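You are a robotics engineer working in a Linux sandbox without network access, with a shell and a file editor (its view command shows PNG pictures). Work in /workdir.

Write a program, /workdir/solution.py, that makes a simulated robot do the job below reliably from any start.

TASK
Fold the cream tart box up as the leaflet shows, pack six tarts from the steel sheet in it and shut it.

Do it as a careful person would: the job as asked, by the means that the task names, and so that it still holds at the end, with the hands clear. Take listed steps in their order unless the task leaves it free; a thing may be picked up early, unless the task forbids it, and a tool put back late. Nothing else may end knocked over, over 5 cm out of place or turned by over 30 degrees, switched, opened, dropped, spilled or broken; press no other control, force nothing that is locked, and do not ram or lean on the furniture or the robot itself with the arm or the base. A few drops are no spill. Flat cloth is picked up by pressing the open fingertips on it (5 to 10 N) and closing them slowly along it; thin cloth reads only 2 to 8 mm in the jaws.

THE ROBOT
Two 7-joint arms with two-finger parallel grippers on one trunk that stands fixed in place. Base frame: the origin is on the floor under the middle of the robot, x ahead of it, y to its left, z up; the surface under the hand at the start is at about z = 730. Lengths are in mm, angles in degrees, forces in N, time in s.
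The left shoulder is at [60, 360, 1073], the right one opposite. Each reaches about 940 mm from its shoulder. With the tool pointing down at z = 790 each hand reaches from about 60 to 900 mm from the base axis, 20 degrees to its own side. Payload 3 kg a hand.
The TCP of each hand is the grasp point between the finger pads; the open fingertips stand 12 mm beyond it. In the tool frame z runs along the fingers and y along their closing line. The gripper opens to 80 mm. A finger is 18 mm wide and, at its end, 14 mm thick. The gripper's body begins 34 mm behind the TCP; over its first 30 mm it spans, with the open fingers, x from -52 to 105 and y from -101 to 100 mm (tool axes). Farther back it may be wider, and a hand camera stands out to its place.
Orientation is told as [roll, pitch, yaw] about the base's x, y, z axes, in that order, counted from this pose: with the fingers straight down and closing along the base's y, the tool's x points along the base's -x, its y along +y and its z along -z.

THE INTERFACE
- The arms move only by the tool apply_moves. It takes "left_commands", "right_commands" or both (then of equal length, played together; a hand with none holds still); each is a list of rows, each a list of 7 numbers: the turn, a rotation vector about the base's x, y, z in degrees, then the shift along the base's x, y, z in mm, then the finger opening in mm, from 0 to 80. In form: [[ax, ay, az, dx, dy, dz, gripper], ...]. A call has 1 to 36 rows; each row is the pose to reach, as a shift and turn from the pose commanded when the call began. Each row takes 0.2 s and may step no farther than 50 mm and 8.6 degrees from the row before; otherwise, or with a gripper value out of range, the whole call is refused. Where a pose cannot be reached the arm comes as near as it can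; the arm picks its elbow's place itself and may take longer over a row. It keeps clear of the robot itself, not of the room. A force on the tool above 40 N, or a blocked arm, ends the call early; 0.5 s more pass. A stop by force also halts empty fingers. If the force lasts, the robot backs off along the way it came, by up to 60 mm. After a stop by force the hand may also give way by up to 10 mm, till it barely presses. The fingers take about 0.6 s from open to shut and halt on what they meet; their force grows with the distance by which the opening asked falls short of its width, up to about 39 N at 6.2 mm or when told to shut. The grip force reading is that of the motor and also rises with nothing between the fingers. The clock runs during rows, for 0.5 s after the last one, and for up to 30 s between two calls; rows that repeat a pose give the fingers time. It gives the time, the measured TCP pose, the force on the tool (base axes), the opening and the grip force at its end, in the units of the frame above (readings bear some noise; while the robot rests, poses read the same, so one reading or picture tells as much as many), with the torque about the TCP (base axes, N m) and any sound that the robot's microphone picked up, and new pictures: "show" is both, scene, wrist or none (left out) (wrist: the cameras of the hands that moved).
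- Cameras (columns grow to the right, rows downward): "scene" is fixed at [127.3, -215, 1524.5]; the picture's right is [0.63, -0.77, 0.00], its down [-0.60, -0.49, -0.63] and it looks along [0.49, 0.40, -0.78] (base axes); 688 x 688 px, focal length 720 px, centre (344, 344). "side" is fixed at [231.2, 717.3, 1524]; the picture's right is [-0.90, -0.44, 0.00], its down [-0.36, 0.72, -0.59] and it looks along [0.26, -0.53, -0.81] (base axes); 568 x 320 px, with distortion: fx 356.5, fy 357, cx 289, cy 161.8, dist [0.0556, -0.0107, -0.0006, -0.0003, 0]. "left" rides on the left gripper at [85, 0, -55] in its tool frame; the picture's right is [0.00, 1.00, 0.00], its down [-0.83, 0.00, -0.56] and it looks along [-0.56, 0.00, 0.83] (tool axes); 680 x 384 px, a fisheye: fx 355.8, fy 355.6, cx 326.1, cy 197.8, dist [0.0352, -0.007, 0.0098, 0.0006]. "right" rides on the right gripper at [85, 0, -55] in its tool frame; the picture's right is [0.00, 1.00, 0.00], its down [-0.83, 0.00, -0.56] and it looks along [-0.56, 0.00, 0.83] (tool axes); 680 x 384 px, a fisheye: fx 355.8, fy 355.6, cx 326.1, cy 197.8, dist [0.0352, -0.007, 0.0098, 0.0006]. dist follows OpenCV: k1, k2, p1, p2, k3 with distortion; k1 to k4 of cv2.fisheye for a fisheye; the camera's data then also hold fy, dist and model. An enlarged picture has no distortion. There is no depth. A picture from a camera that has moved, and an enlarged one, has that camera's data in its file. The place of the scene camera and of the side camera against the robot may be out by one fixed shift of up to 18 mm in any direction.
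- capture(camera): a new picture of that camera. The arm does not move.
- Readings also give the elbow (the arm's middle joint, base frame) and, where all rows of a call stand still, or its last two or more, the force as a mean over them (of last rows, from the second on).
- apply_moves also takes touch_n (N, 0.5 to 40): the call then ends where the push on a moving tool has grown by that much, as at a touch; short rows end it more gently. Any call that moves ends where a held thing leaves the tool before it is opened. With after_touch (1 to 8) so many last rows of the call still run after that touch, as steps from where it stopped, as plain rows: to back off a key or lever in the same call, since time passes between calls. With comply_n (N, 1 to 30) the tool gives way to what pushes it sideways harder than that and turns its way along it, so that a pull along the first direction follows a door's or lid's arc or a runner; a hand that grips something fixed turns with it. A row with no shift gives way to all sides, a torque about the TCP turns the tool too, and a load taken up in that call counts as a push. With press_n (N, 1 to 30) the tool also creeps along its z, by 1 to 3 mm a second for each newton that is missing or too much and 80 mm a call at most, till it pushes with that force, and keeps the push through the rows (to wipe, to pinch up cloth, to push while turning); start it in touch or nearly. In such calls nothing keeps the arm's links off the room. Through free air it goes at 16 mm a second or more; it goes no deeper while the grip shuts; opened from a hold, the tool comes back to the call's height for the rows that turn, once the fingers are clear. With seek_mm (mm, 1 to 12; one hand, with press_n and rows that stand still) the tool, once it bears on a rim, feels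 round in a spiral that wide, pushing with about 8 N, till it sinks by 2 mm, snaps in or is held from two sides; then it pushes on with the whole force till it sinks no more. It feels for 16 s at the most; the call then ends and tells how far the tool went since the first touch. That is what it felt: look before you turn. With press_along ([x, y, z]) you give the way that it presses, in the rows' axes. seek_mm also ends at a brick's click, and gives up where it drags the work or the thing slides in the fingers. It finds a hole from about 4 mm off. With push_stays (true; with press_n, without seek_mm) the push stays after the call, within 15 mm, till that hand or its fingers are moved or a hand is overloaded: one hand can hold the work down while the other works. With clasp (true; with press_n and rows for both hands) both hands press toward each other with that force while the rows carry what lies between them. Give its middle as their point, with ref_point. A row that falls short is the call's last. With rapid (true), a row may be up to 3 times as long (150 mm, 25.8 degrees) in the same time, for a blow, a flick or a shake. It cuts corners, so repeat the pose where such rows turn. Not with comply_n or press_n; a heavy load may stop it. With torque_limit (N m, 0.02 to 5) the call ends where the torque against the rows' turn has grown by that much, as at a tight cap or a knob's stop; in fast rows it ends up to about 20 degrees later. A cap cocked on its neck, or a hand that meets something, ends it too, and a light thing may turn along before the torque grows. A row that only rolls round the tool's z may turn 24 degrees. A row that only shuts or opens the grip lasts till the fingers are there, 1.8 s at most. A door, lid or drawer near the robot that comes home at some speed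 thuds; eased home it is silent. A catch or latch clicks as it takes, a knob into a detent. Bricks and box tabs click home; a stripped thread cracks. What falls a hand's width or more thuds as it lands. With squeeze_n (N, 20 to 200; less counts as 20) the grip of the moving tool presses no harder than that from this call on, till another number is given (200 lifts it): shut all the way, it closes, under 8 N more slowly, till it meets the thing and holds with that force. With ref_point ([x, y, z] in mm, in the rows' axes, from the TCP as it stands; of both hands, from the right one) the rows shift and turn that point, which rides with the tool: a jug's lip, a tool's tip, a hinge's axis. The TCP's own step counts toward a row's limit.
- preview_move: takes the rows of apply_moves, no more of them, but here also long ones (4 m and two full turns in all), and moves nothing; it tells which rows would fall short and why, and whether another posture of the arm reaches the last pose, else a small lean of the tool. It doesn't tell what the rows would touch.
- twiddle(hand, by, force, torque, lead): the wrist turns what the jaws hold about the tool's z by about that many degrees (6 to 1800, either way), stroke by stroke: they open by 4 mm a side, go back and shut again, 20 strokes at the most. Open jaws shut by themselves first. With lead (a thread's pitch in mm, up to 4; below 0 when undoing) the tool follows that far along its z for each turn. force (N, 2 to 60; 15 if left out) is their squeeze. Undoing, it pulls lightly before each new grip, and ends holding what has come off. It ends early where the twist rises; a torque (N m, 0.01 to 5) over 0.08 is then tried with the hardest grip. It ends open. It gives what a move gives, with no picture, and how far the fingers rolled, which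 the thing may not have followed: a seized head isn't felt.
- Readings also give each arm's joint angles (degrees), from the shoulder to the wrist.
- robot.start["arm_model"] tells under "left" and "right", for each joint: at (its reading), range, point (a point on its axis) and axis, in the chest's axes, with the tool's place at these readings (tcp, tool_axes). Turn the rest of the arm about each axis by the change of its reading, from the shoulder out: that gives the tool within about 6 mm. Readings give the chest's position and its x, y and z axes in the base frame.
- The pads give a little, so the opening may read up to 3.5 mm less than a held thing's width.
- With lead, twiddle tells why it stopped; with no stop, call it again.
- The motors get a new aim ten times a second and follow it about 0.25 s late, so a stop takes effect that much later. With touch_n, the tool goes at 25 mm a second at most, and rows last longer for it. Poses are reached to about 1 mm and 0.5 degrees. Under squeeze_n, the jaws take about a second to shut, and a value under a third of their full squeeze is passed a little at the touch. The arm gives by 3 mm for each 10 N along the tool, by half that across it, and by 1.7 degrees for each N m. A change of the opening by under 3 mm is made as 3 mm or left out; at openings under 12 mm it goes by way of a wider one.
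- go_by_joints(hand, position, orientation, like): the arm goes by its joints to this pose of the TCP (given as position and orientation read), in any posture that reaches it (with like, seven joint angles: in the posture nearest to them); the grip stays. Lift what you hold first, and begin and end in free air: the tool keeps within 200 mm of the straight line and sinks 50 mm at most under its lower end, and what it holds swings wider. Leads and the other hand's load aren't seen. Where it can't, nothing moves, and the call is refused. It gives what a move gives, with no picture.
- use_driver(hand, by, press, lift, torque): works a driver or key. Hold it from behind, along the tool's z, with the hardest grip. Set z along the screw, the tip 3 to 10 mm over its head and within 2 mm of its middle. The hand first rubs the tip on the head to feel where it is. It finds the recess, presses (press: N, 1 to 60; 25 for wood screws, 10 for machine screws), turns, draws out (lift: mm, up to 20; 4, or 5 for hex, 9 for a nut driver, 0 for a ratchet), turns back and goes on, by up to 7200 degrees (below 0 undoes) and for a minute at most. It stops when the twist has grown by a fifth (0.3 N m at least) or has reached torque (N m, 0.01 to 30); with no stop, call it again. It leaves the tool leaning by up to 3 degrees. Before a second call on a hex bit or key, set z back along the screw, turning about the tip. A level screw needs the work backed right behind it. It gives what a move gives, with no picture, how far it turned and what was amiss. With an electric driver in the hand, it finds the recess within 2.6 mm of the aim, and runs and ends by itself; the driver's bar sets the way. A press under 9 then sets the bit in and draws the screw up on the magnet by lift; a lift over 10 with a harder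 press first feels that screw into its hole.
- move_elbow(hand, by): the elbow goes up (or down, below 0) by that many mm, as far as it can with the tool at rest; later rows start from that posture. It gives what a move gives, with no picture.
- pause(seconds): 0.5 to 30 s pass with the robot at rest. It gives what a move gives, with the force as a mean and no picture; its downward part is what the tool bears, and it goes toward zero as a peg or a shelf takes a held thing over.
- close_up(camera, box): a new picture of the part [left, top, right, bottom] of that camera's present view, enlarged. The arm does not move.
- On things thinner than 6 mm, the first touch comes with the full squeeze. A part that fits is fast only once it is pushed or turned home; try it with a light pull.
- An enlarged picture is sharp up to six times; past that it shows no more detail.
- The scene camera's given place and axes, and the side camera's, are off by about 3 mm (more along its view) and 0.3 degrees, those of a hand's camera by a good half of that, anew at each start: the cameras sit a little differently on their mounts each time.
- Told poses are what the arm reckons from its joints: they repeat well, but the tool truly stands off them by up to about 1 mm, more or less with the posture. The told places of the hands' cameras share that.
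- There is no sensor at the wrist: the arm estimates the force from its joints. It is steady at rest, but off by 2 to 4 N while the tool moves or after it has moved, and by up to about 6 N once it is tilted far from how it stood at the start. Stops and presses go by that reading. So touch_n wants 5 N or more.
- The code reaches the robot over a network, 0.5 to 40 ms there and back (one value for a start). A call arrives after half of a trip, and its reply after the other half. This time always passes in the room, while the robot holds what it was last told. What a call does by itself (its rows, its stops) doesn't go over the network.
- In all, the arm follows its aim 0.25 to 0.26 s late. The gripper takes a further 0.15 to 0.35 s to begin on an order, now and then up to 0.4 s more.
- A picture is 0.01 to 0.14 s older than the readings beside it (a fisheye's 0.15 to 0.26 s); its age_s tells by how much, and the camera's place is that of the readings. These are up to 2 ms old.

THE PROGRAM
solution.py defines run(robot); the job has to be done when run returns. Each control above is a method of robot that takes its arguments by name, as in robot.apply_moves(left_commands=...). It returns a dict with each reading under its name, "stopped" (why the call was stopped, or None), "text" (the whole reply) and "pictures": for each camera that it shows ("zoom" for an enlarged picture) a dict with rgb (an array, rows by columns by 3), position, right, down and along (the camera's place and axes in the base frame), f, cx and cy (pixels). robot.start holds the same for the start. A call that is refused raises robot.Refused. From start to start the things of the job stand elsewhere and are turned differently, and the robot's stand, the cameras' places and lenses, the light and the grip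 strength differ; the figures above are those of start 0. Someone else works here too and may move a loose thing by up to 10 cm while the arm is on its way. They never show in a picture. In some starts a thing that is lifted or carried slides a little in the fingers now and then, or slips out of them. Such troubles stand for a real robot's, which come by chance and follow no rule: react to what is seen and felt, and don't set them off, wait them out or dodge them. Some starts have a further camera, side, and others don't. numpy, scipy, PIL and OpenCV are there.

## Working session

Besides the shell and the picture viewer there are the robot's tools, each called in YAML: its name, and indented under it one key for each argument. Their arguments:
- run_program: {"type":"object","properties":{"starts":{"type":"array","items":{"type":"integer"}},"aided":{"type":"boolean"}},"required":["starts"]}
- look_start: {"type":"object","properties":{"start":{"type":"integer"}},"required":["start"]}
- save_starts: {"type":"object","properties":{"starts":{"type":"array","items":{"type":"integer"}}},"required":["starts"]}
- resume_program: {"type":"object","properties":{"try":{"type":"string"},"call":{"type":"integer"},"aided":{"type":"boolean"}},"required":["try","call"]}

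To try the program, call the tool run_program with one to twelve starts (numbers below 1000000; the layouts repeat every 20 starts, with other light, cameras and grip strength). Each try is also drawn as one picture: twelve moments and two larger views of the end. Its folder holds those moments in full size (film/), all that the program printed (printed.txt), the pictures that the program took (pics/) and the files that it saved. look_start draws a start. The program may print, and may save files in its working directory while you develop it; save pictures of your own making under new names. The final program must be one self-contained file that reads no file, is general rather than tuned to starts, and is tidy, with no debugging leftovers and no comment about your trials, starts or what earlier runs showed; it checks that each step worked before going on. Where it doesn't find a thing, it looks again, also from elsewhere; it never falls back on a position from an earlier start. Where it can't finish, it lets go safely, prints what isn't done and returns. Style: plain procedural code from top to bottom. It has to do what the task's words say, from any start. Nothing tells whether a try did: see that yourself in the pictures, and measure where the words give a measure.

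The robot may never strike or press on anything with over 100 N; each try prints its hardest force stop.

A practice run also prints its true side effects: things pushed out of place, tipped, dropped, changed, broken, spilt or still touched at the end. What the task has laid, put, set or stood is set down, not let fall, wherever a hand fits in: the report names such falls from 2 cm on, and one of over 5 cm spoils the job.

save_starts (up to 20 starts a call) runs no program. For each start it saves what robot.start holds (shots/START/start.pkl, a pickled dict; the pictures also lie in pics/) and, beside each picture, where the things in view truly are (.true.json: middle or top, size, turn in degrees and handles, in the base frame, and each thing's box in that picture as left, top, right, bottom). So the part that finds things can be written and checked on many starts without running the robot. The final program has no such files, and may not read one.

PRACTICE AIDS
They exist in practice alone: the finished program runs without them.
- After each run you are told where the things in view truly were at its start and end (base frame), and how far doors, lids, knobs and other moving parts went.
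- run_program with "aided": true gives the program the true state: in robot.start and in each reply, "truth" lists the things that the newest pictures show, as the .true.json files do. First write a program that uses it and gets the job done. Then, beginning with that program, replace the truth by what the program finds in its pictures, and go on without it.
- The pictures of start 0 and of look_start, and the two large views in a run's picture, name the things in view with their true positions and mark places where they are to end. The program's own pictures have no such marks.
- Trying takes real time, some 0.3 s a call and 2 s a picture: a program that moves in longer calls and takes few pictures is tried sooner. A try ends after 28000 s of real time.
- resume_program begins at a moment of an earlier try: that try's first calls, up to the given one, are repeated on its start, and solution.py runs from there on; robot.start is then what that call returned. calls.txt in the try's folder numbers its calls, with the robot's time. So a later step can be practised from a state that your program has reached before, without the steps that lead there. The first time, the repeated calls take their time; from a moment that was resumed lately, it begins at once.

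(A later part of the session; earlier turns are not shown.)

View /workdir/pics/all0.png

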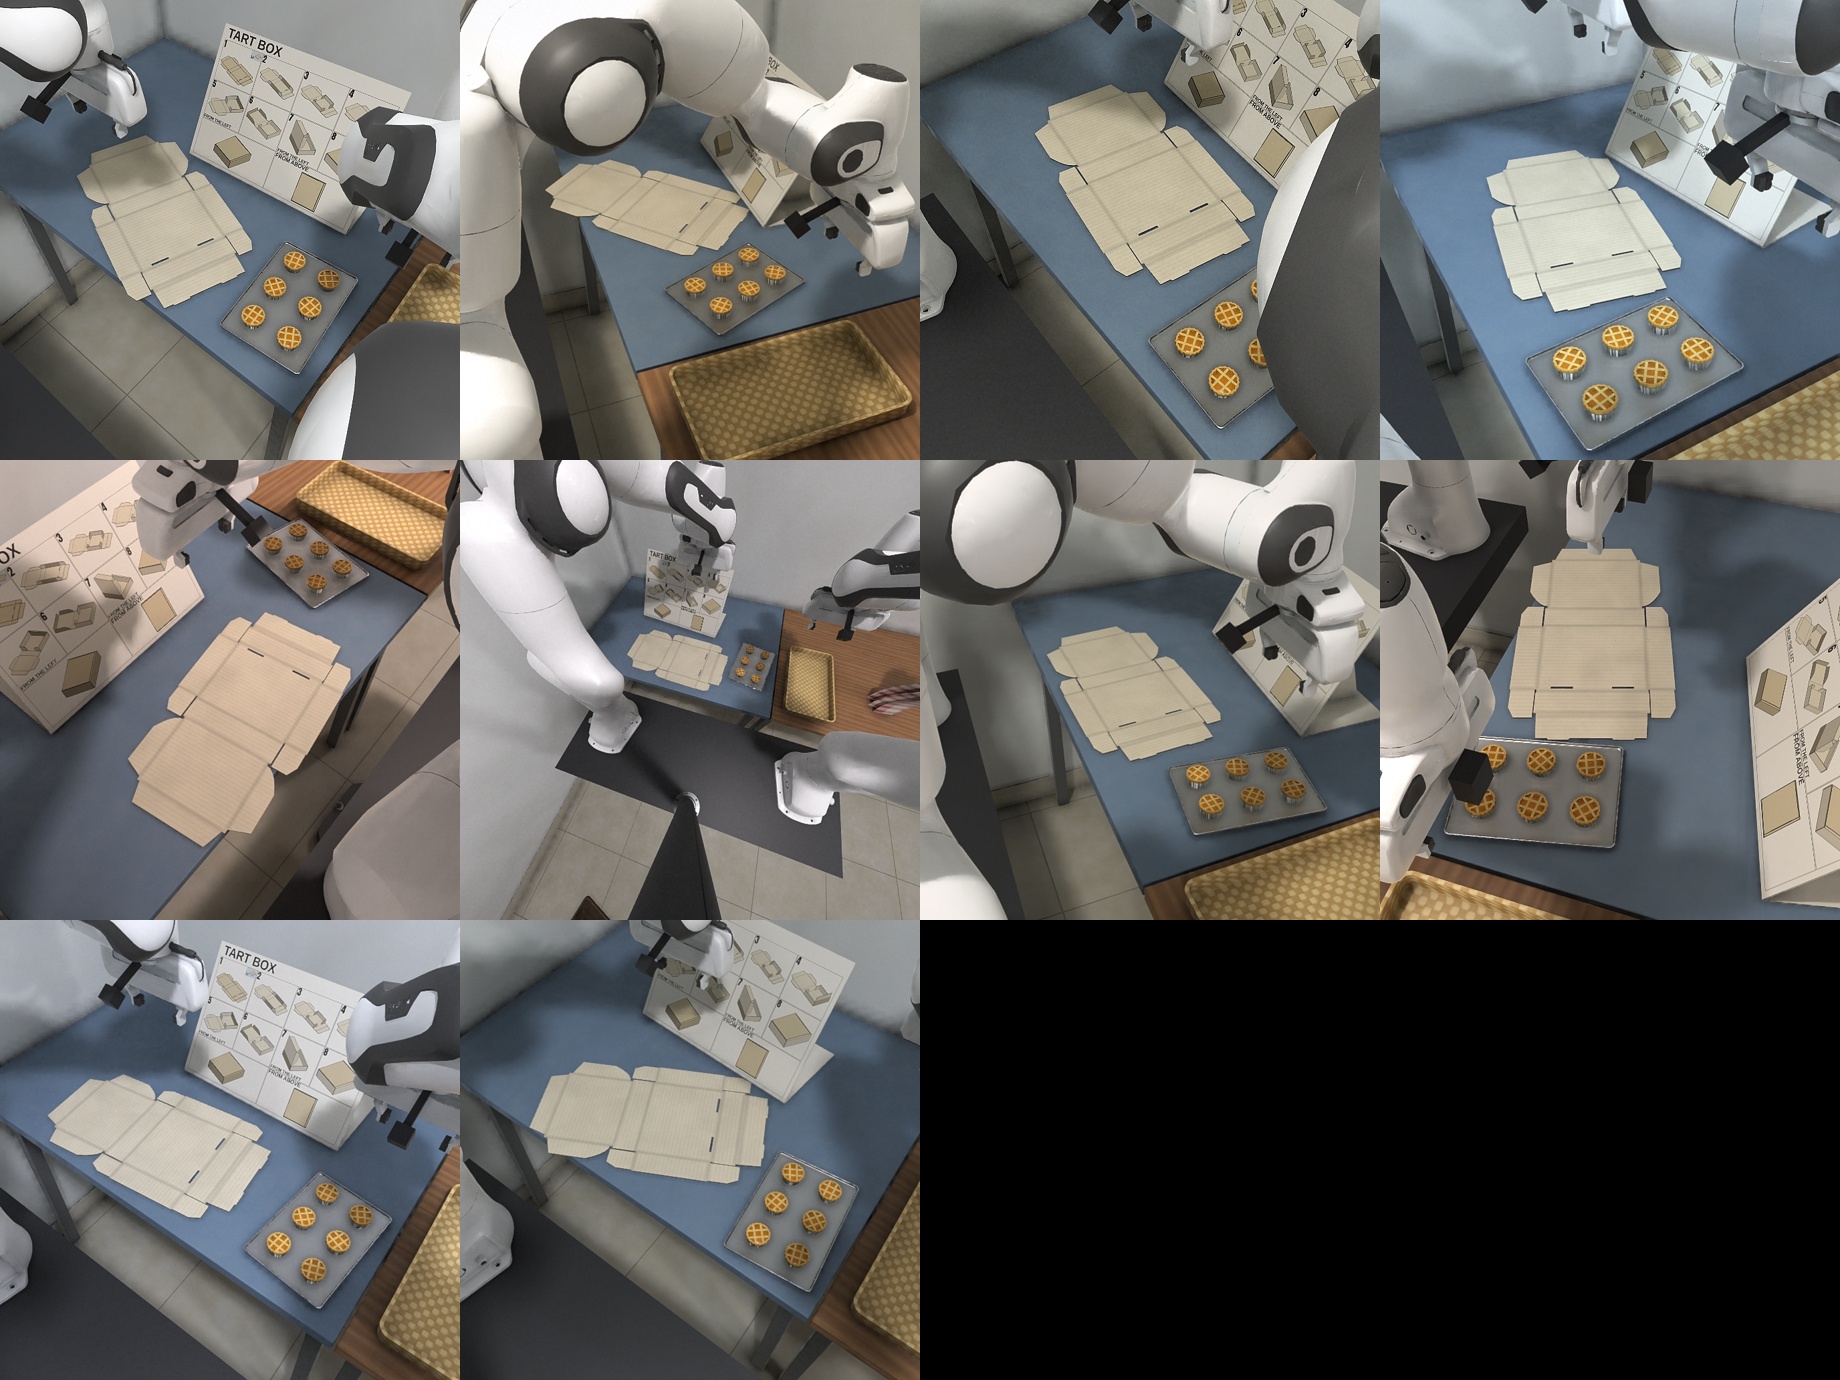

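View /workdir/pics/all1.png

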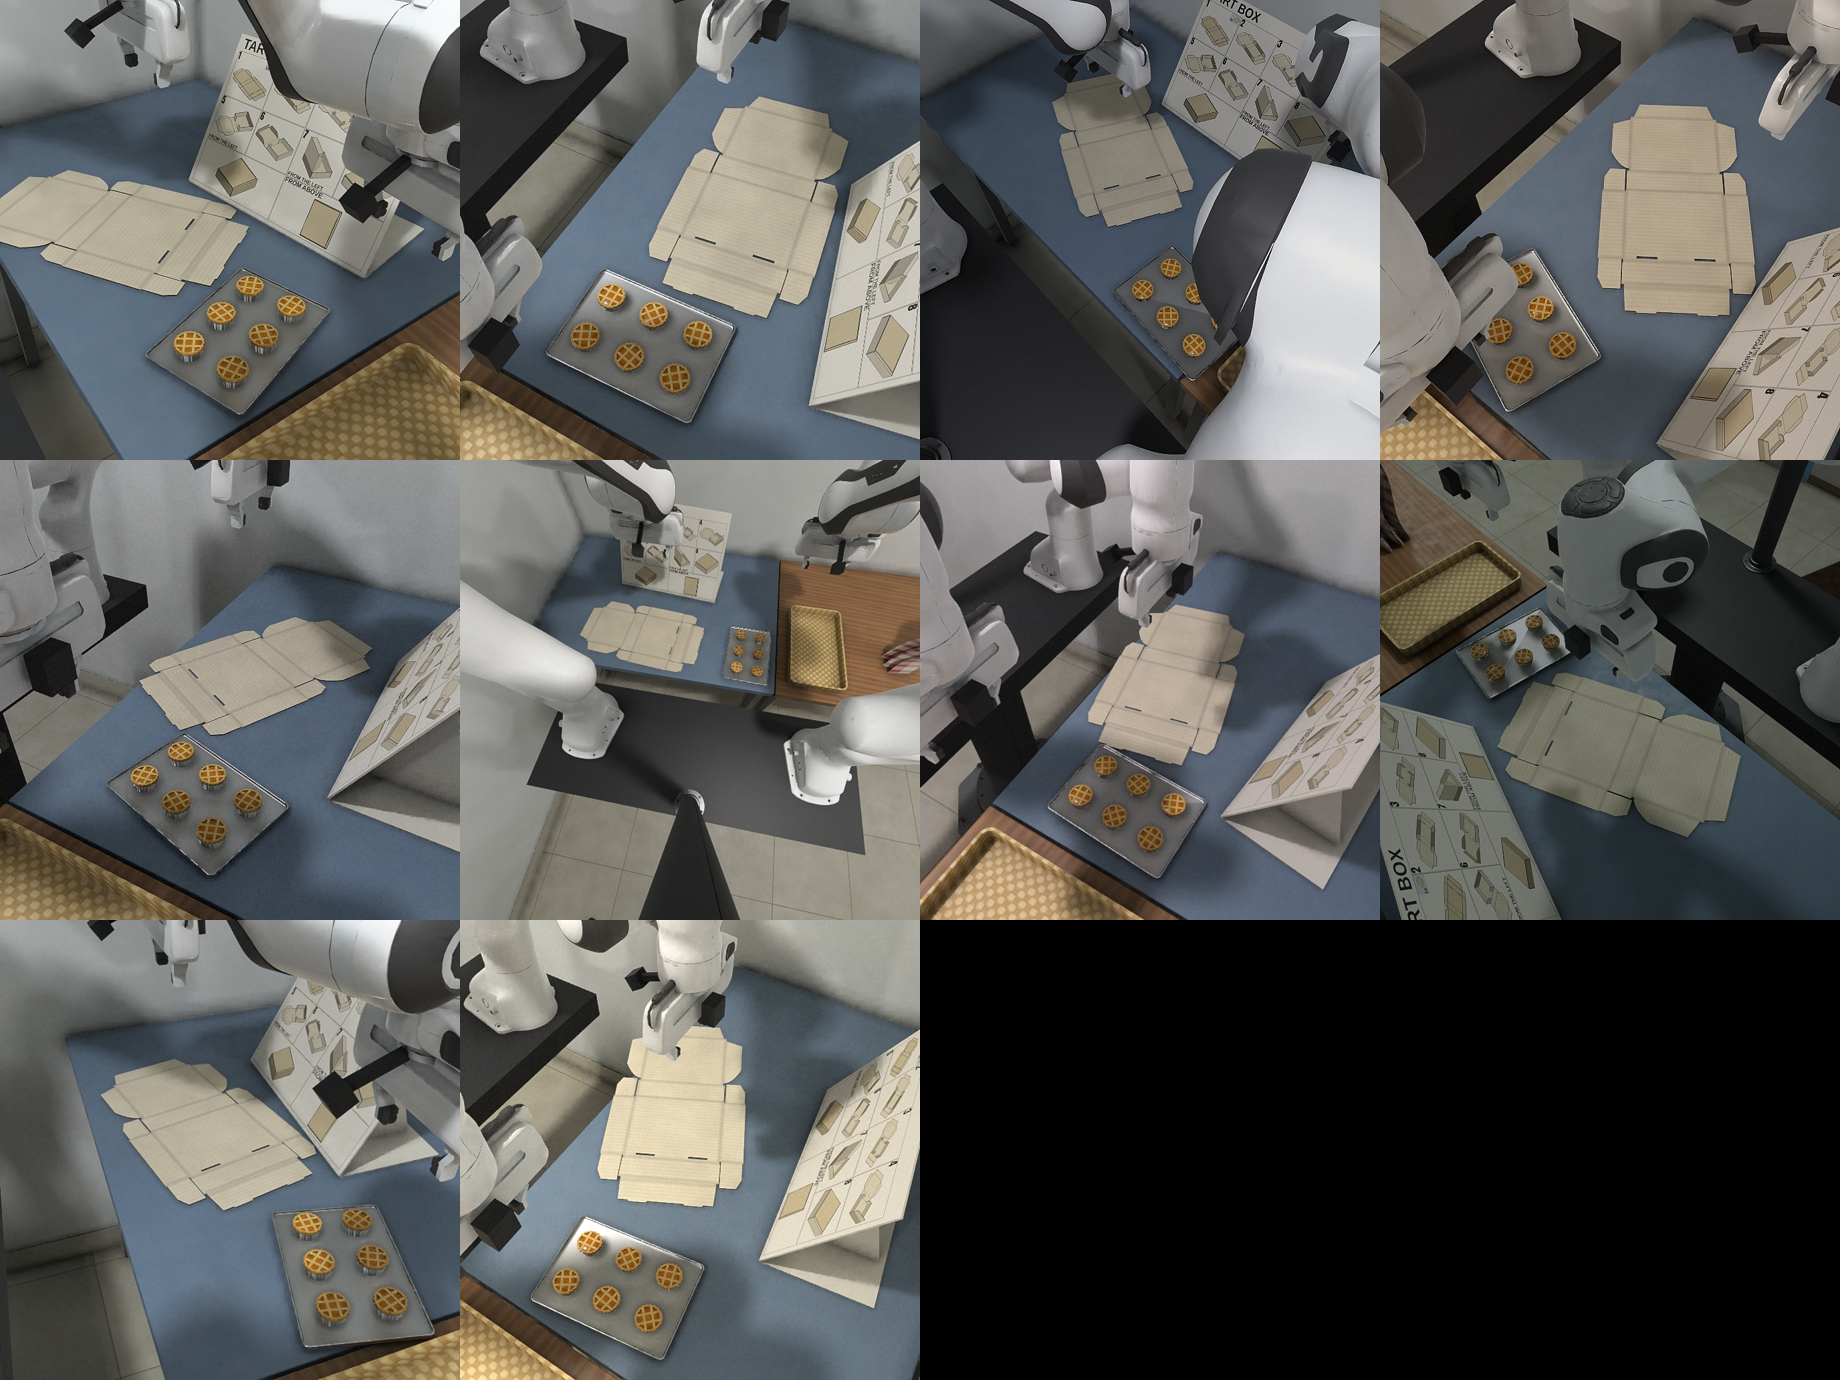

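```bash
cd /workdir; python3 -c "
import json,pickle,numpy as np
np.set_printoptions(precision=0,suppress=True)
ALL={}
for i in range(20):
    s=pickle.load(open('shots/%d/start.pkl'%i,'rb'))
    T={}
    for c in s['pictures']:
        for t in json.load(open('shots/%d/pics/000_%s.true.json'%(i,c)))['things']:
            T.setdefault(t['name'],[])
            if t.get('centre') not in [u.get('centre') for u in T[t['name']]]: T[t['name']].append(t)
    b=T['cream tart box'][0]; sh=T.get('steel sheet',[{}])[0]
    print(i,b['centre'],b['size'],b['yaw'],'sheet',sh.get('centre'),sh.get('yaw'),len(T['tart']),T['tart'][0]['size'],[n for n in T if 'box' not in n and n not in('tart','steel sheet')],s['left_position'],s['right_position'],s['pictures']['scene']['position'],list(s['pictures'])[3:], s['pictures']['left']['rgb'].shape, s['pictures']['left']['f'],s['pictures']['scene']['rgb'].shape, s['pictures']['scene']['f'])
    a=np.radians(b['yaw']);R=np.array([[np.cos(a),np.sin(a)],[-np.sin(a),np.cos(a)]])
    for n in T:
        if 'box ' in n and 'pivot' in T[n][0]:
            t=T[n][0]
            ALL.setdefault(n,[]).append(np.r_[R@(np.array(t['centre'][:2])-b['centre'][:2]),R@(np.array(t['pivot'][:2])-b['centre'][:2]),R@np.array(t['axis'][:2]),t['shut_open']])
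np.set_printoptions(precision=1,suppress=True)
for n in ALL: print(n,len(ALL[n]),np.mean(ALL[n],0),np.std(ALL[n],0)[:4])
print(s['arm_model'])
"
```

```text
0 [540.0, 284.0, 731.0] [183.0, 153.0, 3.0] -22.0 sheet [554.0, -16.0, 734.0] -86.0 6 [42.0, 42.0, 20.0] ['basket'] [467.8, 322.7, 1047.1] [614.0, -162.2, 977.5] [ 127. -215. 1524.] ['side'] (384, 680, 3) 355.8 (688, 688, 3) 719.5
1 [488.0, 308.0, 731.0] [183.0, 153.0, 3.0] 43.0 sheet None None 6 [42.0, 42.0, 20.0] ['basket', 'leaflet'] [533.2, 304.0, 1024.2] [611.3, -218.9, 975.6] [ 137. -852. 1578.] ['side'] (384, 680, 3) 355.8 (688, 688, 3) 945.1
2 [468.0, 257.0, 731.0] [183.0, 153.0, 3.0] -9.0 sheet None None 6 [42.0, 42.0, 20.0] [] [469.7, 232.8, 1060.4] [598.6, -112.0, 1021.0] [  36. -267. 1520.] ['side'] (384, 680, 3) 355.8 (688, 688, 3) 873.0
3 [471.0, 222.0, 731.0] [183.0, 153.0, 3.0] -12.0 sheet [398.0, -71.0, 734.0] 93.0 6 [42.0, 42.0, 20.0] ['basket', 'leaflet'] [527.8, 267.8, 1044.7] [518.0, -173.2, 1003.5] [  96. -540. 1339.] ['side'] (384, 680, 3) 355.8 (688, 688, 3) 914.8
4 [412.0, 183.0, 731.0] [183.0, 153.0, 3.0] 9.0 sheet [545.0, -149.0, 734.0] 77.0 6 [42.0, 42.0, 20.0] ['basket', 'leaflet'] [517.9, 201.0, 1044.0] [451.8, -257.2, 1001.9] [ 127.  604. 1554.] ['side'] (384, 680, 3) 355.8 (688, 688, 3) 761.0
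5 [411.0, 174.0, 731.0] [183.0, 153.0, 3.0] -2.0 sheet [475.0, -119.0, 734.0] 81.0 6 [42.0, 42.0, 20.0] ['leaflet', 'basket'] [624.8, 184.7, 1024.0] [458.0, -273.5, 1032.4] [ -96.   22. 1478.] ['side'] (384, 680, 3) 355.8 (688, 688, 3) 275.2
6 [495.0, 252.0, 731.0] [183.0, 153.0, 3.0] 2.0 sheet [574.0, -66.0, 734.0] 82.0 6 [42.0, 42.0, 20.0] ['basket', 'leaflet'] [581.5, 356.9, 1068.2] [562.3, -155.2, 1044.1] [ 138. -750. 1512.] ['side'] (384, 680, 3) 355.8 (688, 688, 3) 945.1
7 [440.0, 117.0, 731.0] [183.0, 153.0, 3.0] 17.0 sheet [445.0, -155.0, 734.0] -78.0 6 [42.0, 42.0, 20.0] ['basket'] [478.3, 77.3, 1038.0] [434.6, -317.0, 971.0] [ 667. -543. 1494.] ['side'] (384, 680, 3) 355.8 (688, 688, 3) 889.1
8 [452.0, 268.0, 731.0] [183.0, 153.0, 3.0] 6.0 sheet [443.0, -71.0, 734.0] -96.0 6 [42.0, 42.0, 20.0] ['basket'] [488.2, 317.2, 1026.7] [514.2, -142.6, 997.0] [ -24. -209. 1501.] ['side'] (384, 680, 3) 355.8 (688, 688, 3) 724.0
9 [487.0, 224.0, 731.0] [183.0, 153.0, 3.0] 27.0 sheet None None 6 [42.0, 42.0, 20.0] ['leaflet'] [608.1, 311.4, 981.4] [588.3, -190.0, 1042.2] [ -16. -174. 1570.] ['side'] (384, 680, 3) 355.8 (688, 688, 3) 761.3
10 [468.0, 238.0, 731.0] [183.0, 153.0, 3.0] 32.0 sheet [468.0, -64.0, 734.0] 108.0 6 [42.0, 42.0, 20.0] ['basket'] [490.0, 215.5, 1035.6] [583.8, -215.4, 968.1] [ 111. -521. 1356.] ['side'] (384, 680, 3) 355.8 (688, 688, 3) 864.1
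11 [600.0, 180.0, 731.0] [183.0, 153.0, 3.0] 7.0 sheet [561.0, -102.0, 734.0] -88.0 6 [42.0, 42.0, 20.0] ['basket'] [547.2, 213.3, 1033.5] [497.5, -287.7, 984.0] [ 800. -398. 1549.] ['side'] (384, 680, 3) 355.8 (688, 688, 3) 883.8
12 [513.0, 264.0, 731.0] [183.0, 153.0, 3.0] -26.0 sheet None None 6 [42.0, 42.0, 20.0] [] [494.4, 269.2, 985.3] [656.8, -170.6, 1008.8] [  49. -310. 1606.] ['side'] (384, 680, 3) 355.8 (688, 688, 3) 701.3
13 [538.0, 154.0, 731.0] [183.0, 153.0, 3.0] 34.0 sheet None None 6 [42.0, 42.0, 20.0] ['leaflet', 'basket'] [649.5, 224.4, 1036.9] [544.3, -310.6, 1057.8] [ 776. -340. 1567.] ['side'] (384, 680, 3) 355.8 (688, 688, 3) 810.3
14 [545.0, 260.0, 731.0] [183.0, 153.0, 3.0] -30.0 sheet [636.0, -47.0, 734.0] -106.0 6 [42.0, 42.0, 20.0] ['basket'] [576.6, 249.4, 1070.3] [586.0, -241.2, 1025.1] [ 924. -487. 1351.] ['side'] (384, 680, 3) 355.8 (688, 688, 3) 782.7
15 [402.0, 233.0, 731.0] [183.0, 153.0, 3.0] -4.0 sheet None None 6 [42.0, 42.0, 20.0] ['leaflet', 'basket'] [517.4, 244.6, 1004.2] [567.1, -275.1, 989.3] [-101.   11. 1473.] ['side'] (384, 680, 3) 355.8 (688, 688, 3) 328.7
16 [480.0, 106.0, 731.0] [183.0, 153.0, 3.0] 11.0 sheet None None 6 [42.0, 42.0, 20.0] [] [480.2, 67.7, 992.8] [415.4, -311.1, 1034.2] [ 800. -506. 1491.] ['side'] (384, 680, 3) 355.8 (688, 688, 3) 698.1
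17 [511.0, 65.0, 731.0] [183.0, 153.0, 3.0] 25.0 sheet None None 6 [42.0, 42.0, 20.0] [] [480.2, 68.2, 1000.3] [406.7, -360.6, 1021.3] [ 769.  402. 1591.] ['side'] (384, 680, 3) 355.8 (688, 688, 3) 679.7
18 [543.0, 277.0, 731.0] [183.0, 153.0, 3.0] 11.0 sheet [609.0, -75.0, 734.0] -14.0 6 [42.0, 42.0, 20.0] ['basket'] [483.9, 298.9, 1044.5] [598.7, -158.9, 1017.0] [ 288. -507. 1342.] ['side'] (384, 680, 3) 355.8 (688, 688, 3) 856.8
19 [542.0, 249.0, 731.0] [183.0, 153.0, 3.0] 26.0 sheet None None 6 [42.0, 42.0, 20.0] [] [571.7, 254.5, 986.7] [582.1, -184.3, 1039.5] [ 908. -300. 1562.] ['side'] (384, 680, 3) 355.8 (688, 688, 3) 787.7
cream tart box left side 11 [-114.1   -0.3  -91.5   -0.1   -0.     1.    90.     0. ] [0.4 0.5 0.4 0.5]
cream tart box left back ear 5 [-114.    98.1 -115.    72.8    1.     0.    90.     0. ] [0.4 0.8 0.2 0.4]
cream tart box left front ear 7 [-114.  -102.3 -114.5  -73.6   -1.    -0.    90.     0. ] [0.4 0.6 0.5 0.8]
cream tart box back wall 18 [ 0.  99.2 -0.  76.5  1.   0.  90.   0. ] [0.7 0.4 0.6 0.3]
cream tart box front wall 17 [ -0.  -99.5   0.1 -76.7  -1.   -0.   90.    0. ] [0.6 0.4 0.4 0.3]
cream tart box wall top 13 [   0.1 -125.3    0.1 -121.8   -1.    -0.    90.     0. ] [0.6 0.4 0.6 0.5]
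cream tart box right side 17 [114.1   0.1  91.6  -0.1   0.   -1.   90.    0. ] [0.4 0.7 0.5 0.6]
cream tart box right front ear 12 [ 113.9 -102.1  114.9  -73.4   -1.     0.    90.     0. ] [0.5 0.6 0.4 0.7]
cream tart box inner wall 7 [  -0.3 -150.9   -0.  -128.4   -1.     0.    90.     0. ] [0.6 0.3 0.5 0.2]
cream tart box right back ear 11 [113.7  98.8 114.5  73.4   1.    0.   90.    0. ] [0.6 0.8 0.4 0.7]
cream tart box lid 4 [ -0.9 193.   -0.4 121.3   1.    0.   90.    0. ] [0.5 0.2 0.2 0.3]
cream tart box right lid wing 5 [103.7 196.1  86.6 193.5   0.   -1.   90.    0. ] [0.4 0.5 0.2 0.6]
{'left': {'at': [6.63, 1.76, 5.08, 129.78, -0.25, 48.37, 11.96], 'range': [[-164.0, 164.0], [-99.0, 99.0], [-164.0, 164.0], [6.0, 174.0], [-164.0, 164.0], [-33.0, 179.0], [-209.0, 119.0]], 'point': [[60.0, 360.0, 0.0], [60.0, 360.0, 0.0], [69.7, 358.9, 315.9], [150.4, 342.1, 313.3], [485.3, 272.2, 120.4], [485.3, 272.2, 120.4], [571.6, 254.1, 13.6]], 'axis': [[0.0, 0.0, -1.0], [0.1155, 0.9933, 0.0], [-0.0306, 0.0036, -0.9995], [0.2029, 0.9792, -0.0027], [-0.7326, 0.1537, 0.6631], [0.2058, 0.9786, 0.0006], [-0.0016, -0.0003, 1.0]], 'slides': [False, False, False, False, False, False, False], 'tcp': [571.8, 254.1, -86.4], 'tool_axes': [[-1.0, -0.0014, -0.0016], [-0.0014, 1.0, 0.0003], [0.0016, 0.0003, -1.0]]}, 'right': {'at': [13.89, 2.39, 4.73, 120.41, -0.19, 57.3, 18.69], 'range': [[-164.0, 164.0], [-99.0, 99.0], [-164.0, 164.0], [6.0, 174.0], [-164.0, 164.0], [-33.0, 179.0], [-209.0, 119.0]], 'point': [[60.0, -360.0, 0.0], [60.0, -360.0, 0.0], [72.8, -356.8, 315.7], [150.9, -330.5, 312.3], [499.0, -212.7, 173.7], [499.0, -212.7, 173.7], [582.2, -184.5, 66.6]], 'axis': [[0.0, 0.0, 1.0], [-0.2401, 0.9708, 0.0], [0.0405, 0.01, 0.9991], [-0.3192, 0.9477, 0.0034], [0.7961, 0.2702, -0.5415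], [-0.3209, 0.9471, 0.0007], [-0.0017, 0.0001, -1.0]], 'slides': [False, False, False, False, False, False, False], 'tcp': [582.0, -184.5, -33.4], 'tool_axes': [[-1.0, -0.0006, 0.0017], [-0.0006, 1.0, 0.0001], [-0.0017, 0.0001, -1.0]]}}
```

```bash
cd /workdir; pip list 2>/dev/null | head -60; which gcc g++ cc; cat > cam.py <<'EOF'
import numpy as np, cv2, json, pickle
from PIL import Image
def load(path):
    c=json.load(open(path[:-4]+'.json')); c['rgb']=np.array(Image.open(path).convert('RGB')); return c
def project(c,P):
    d=np.asarray(P,float)-np.asarray(c['position'])
    x=d@np.asarray(c['right']);y=d@np.asarray(c['down']);z=d@np.asarray(c['along'])
    k=c.get('dist')
    if c.get('model')=='fisheye':
        r=np.hypot(x,y)+1e-9;t=np.arctan2(r,z);t2=t*t
        s=t*(1+t2*(k[0]+t2*(k[1]+t2*(k[2]+t2*k[3]))))/r
        u,v=x*s,y*s
    else:
        zz=np.where(z>1,z,1e-3);u,v=x/zz,y/zz
        if k is not None:
            r2=np.minimum(u*u+v*v,2.5);s=1+r2*(k[0]+r2*(k[1]+r2*k[4]))
            u,v=u*s+2*k[2]*u*v+k[3]*(r2+2*u*u),v*s+k[2]*(r2+2*v*v)+2*k[3]*u*v
    return np.stack([c['cx']+c['f']*u,c['cy']+c.get('fy',c['f'])*v],-1)
def top(c,o,yaw,xr,yr,z,s):
    xs=np.arange(xr[0],xr[1],s);ys=np.arange(yr[1],yr[0],-s)
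    X,Y=np.meshgrid(xs,ys);a=np.radians(yaw)
    P=np.stack([o[0]+X*np.cos(a)-Y*np.sin(a),o[1]+X*np.sin(a)+Y*np.cos(a),np.full_like(X,z,dtype=float)],-1)
    uv=project(c,P).astype(np.float32)
    return cv2.remap(c['rgb'],uv[...,0],uv[...,1],cv2.INTER_CUBIC)
EOF
python3 -c "
from cam import *
W=Image.new('RGB',(5*380,4*380))
for i in range(20):
    c=load('shots/%d/pics/000_scene.png'%i)
    im=top(c,(0,0),-90,(-700,250),(100,1050),731,2.5)
    for g in range(0,1100,100):
        cv2.line(im,(0,int((1050-g)/2.5)),(8,int((1050-g)/2.5)),(255,255,0))
    cv2.line(im,(280,0),(280,380),(255,255,0));cv2.line(im,(0,260),(380,260),(255,255,0))
    cv2.putText(im,str(i),(10,20),0,.7,(255,0,0),2)
    W.paste(Image.fromarray(im),((i%5)*380,(i//5)*380))
W.save('pics/tops.png')
"
```

```text
which: no gcc in (/usr/local/sbin:/usr/local/bin:/usr/sbin:/usr/bin:/sbin:/bin)
which: no g++ in (/usr/local/sbin:/usr/local/bin:/usr/sbin:/usr/bin:/sbin:/bin)
which: no cc in (/usr/local/sbin:/usr/local/bin:/usr/sbin:/usr/bin:/sbin:/bin)
```

View /workdir/pics/tops.png

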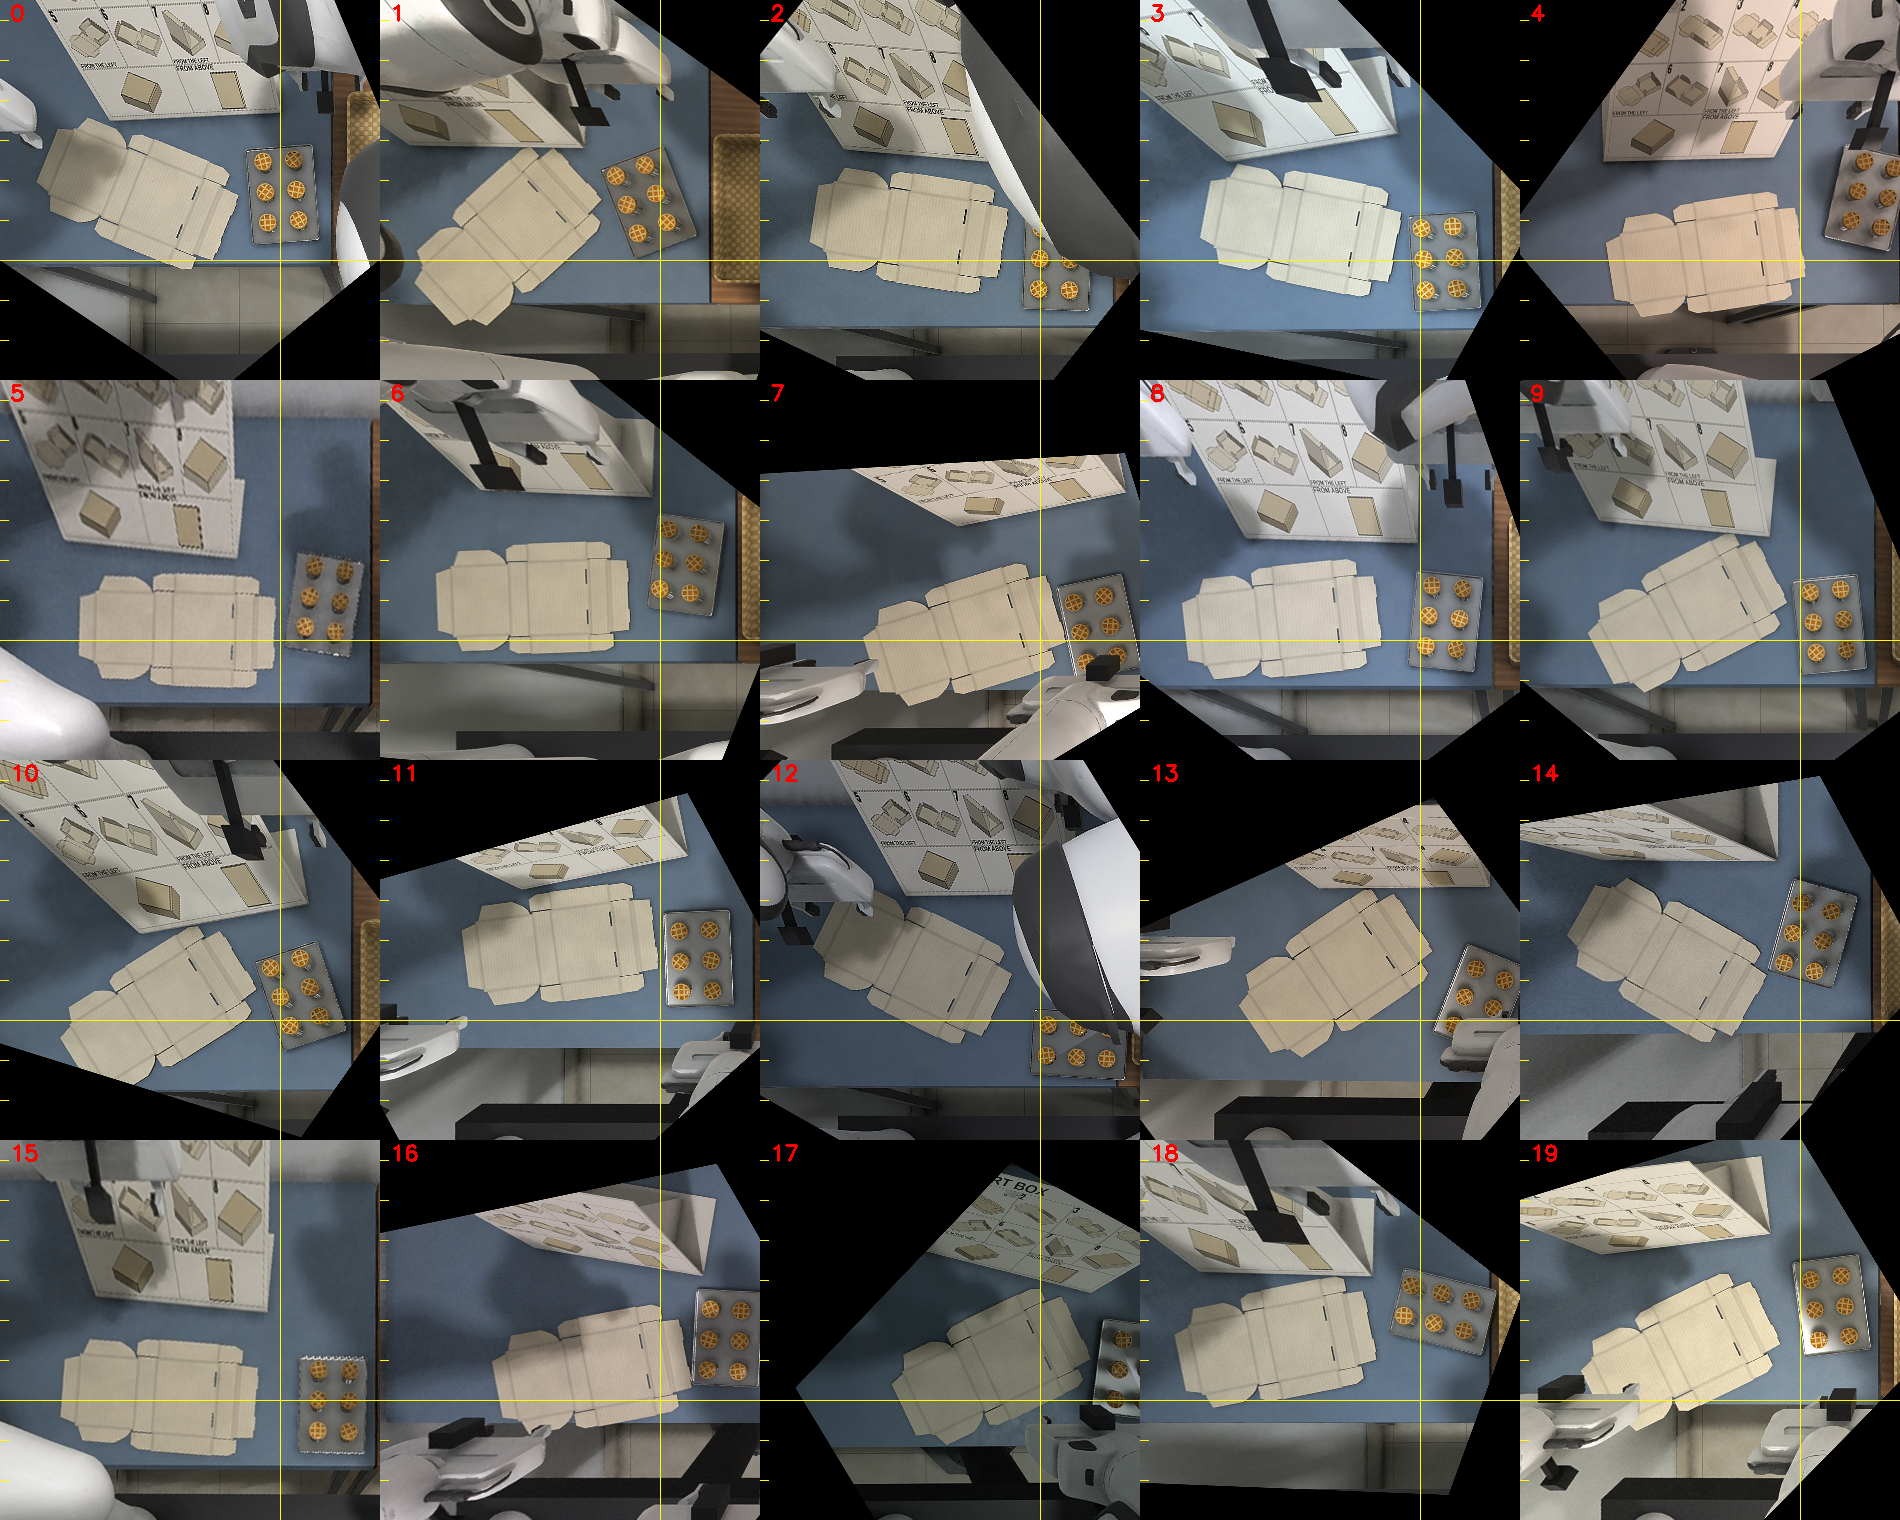

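```bash
cd /workdir; cat > solution.py <<'EOF'
import numpy as np
def run(robot):
    r=robot.apply_moves(right_commands=[[0,0,0,-20*i,-25*i,10*i,80] for i in range(1,9)],left_commands=[[0,0,0,-20*i,20*i,10*i,80] for i in range(1,9)],show='scene')
    for b in [[300,120,620,440],[300,260,620,580],[260,120,720,580]]:
        r=robot.close_up(camera='scene',box=[b[0],b[1],min(688,b[2]),b[3]])
    print([t for t in r['truth'] if t['name']=='cream tart box'])
EOF
```

```text
(no output)
```

run_program:
  starts: [13]
  aided: true

```text
start 13: the program ran to its end; ended at 2 s after 4 calls; force stops 0; side effects: none; picture: runs/004_start13/film.png
truly, at the start (base frame, mm): cream tart box middle [538.0, 154.0, 731.0], turned 34.0 degrees; tart middle [364.0, -165.0, 744.0], turned 94.0 degrees; cream tart box inside top [537.0, 155.0, 733.0], turned 34.0 degrees; tart middle [432.0, -192.0, 744.0], turned 144.0 degrees; tart middle [391.0, -96.0, 744.0], turned 69.0 degrees; tart middle [500.0, -218.0, 744.0], turned -166.0 degrees; tart middle [527.0, -149.0, 744.0], turned 169.0 degrees; tart middle [459.0, -123.0, 744.0], turned 119.0 degrees; cream tart box right side middle [632.0, 218.0, 731.0], turned to 0.0 degrees (shut 90.0, open 0.0); cream tart box right front ear middle [690.0, 134.0, 731.0], turned to -0.0 degrees (shut 90.0, open 0.0); cream tart box right back ear middle [576.0, 299.0, 731.0], turned to 0.0 degrees (shut 90.0, open 0.0); leaflet middle [817.0, 35.0, 863.0], turned -89.0 degrees; cream tart box front wall middle [594.0, 72.0, 731.0], turned to -0.0 degrees (shut 90.0, open 0.0); cream tart box back wall middle [482.0, 236.0, 731.0], turned to -0.0 degrees (shut 90.0, open 0.0); basket middle [455.0, -425.0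, 748.0], turned -90.0 degrees; cream tart box wall top middle [609.0, 50.0, 731.0], turned to -0.0 degrees (shut 90.0, open 0.0)
truly, at the end (base frame, mm): cream tart box middle [538.0, 154.0, 731.0], turned 34.0 degrees; tart middle [364.0, -165.0, 744.0], turned 94.0 degrees; cream tart box inside top [537.0, 155.0, 733.0], turned 34.0 degrees; tart middle [432.0, -192.0, 744.0], turned 144.0 degrees; tart middle [391.0, -96.0, 744.0], turned 69.0 degrees; tart middle [500.0, -218.0, 744.0], turned -166.0 degrees; tart middle [527.0, -149.0, 744.0], turned 169.0 degrees; tart middle [459.0, -123.0, 744.0], turned 119.0 degrees; cream tart box right lid wing middle [513.0, 374.0, 731.0], turned to 0.0 degrees (shut 90.0, open 0.0); cream tart box lid middle [429.0, 313.0, 731.0], turned to 0.0 degrees (shut 90.0, open 0.0); cream tart box lid flap middle [378.0, 387.0, 731.0], turned to 0.0 degrees (shut 90.0, open 0.0); cream tart box right back ear middle [576.0, 299.0, 731.0], turned to 0.0 degrees (shut 90.0, open 0.0); cream tart box back wall middle [482.0, 236.0, 731.0], turned to -0.0 degrees (shut 90.0, open 0.0); basket middle [455.0, -425.0, 748.0], turned -90.0 degrees; cream tart box left lid wing middle [341.0, 257.0, 731.0], turned to 0.0 degrees (shut 90.0, open 0.0); cream tart box right side middle [632.0, 218.0, 731.0], turned to 0.0 degrees (shut 90.0, open 0.0)
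truly, parts that move: cream tart box right side turns from 90 (shut) to 0 (open) degrees: 0 at the start, 0 to 0 on the way, 0 at the end; cream tart box right front ear turns from 90 (shut) to 0 (open) degrees: -0 at the start, -0 to -0 on the way, -0 at the end; cream tart box right back ear turns from 90 (shut) to 0 (open) degrees: 0 at the start, 0 to 0 on the way, 0 at the end; cream tart box front wall turns from 90 (shut) to 0 (open) degrees: -0 at the start, -0 to -0 on the way, -0 at the end; cream tart box back wall turns from 90 (shut) to 0 (open) degrees: -0 at the start, -0 to -0 on the way, -0 at the end; cream tart box wall top turns from 90 (shut) to 0 (open) degrees: -0 at the start, -0 to -0 on the way, -0 at the end; cream tart box right lid wing turns from 90 (shut) to 0 (open) degrees: 0 at the start, 0 to 0 on the way, 0 at the end; cream tart box lid turns from 90 (shut) to 0 (open) degrees: 0 at the start, 0 to 0 on the way, 0 at the end
[{'name': 'cream tart box', 'centre': [538.0, 154.0, 731.0], 'size': [183.0, 153.0, 3.0], 'yaw': 34.0, 'tilt': 0, 'foot_top_z': [730.0, 733.0]}]
```

```bash
cd /workdir; python3 -c "
from cam import *
c=load('runs/004_start13/pics/004_zoom.png')
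s=1/3
im=top(c,(538,154),34,(-160,160),(-195,325),733,s)
for x in range(-150,151,10):
    u=int((x+160)/s);cv2.line(im,(u,0),(u,im.shape[0]),(255,0,0) if x%50==0 else (0,0,0),1) if x%50==0 else cv2.line(im,(u,0),(u,10),(255,0,0))
for y in range(-190,321,10):
    v=int((325-y)/s)
    if y%50==0: cv2.line(im,(0,v),(im.shape[1],v),(255,0,0),1);cv2.putText(im,str(y),(12,v-3),0,.5,(255,255,0))
    else: cv2.line(im,(0,v),(10,v),(255,0,0))
Image.fromarray(im).save('pics/blank.png')
"
```

```text
(no output)
```

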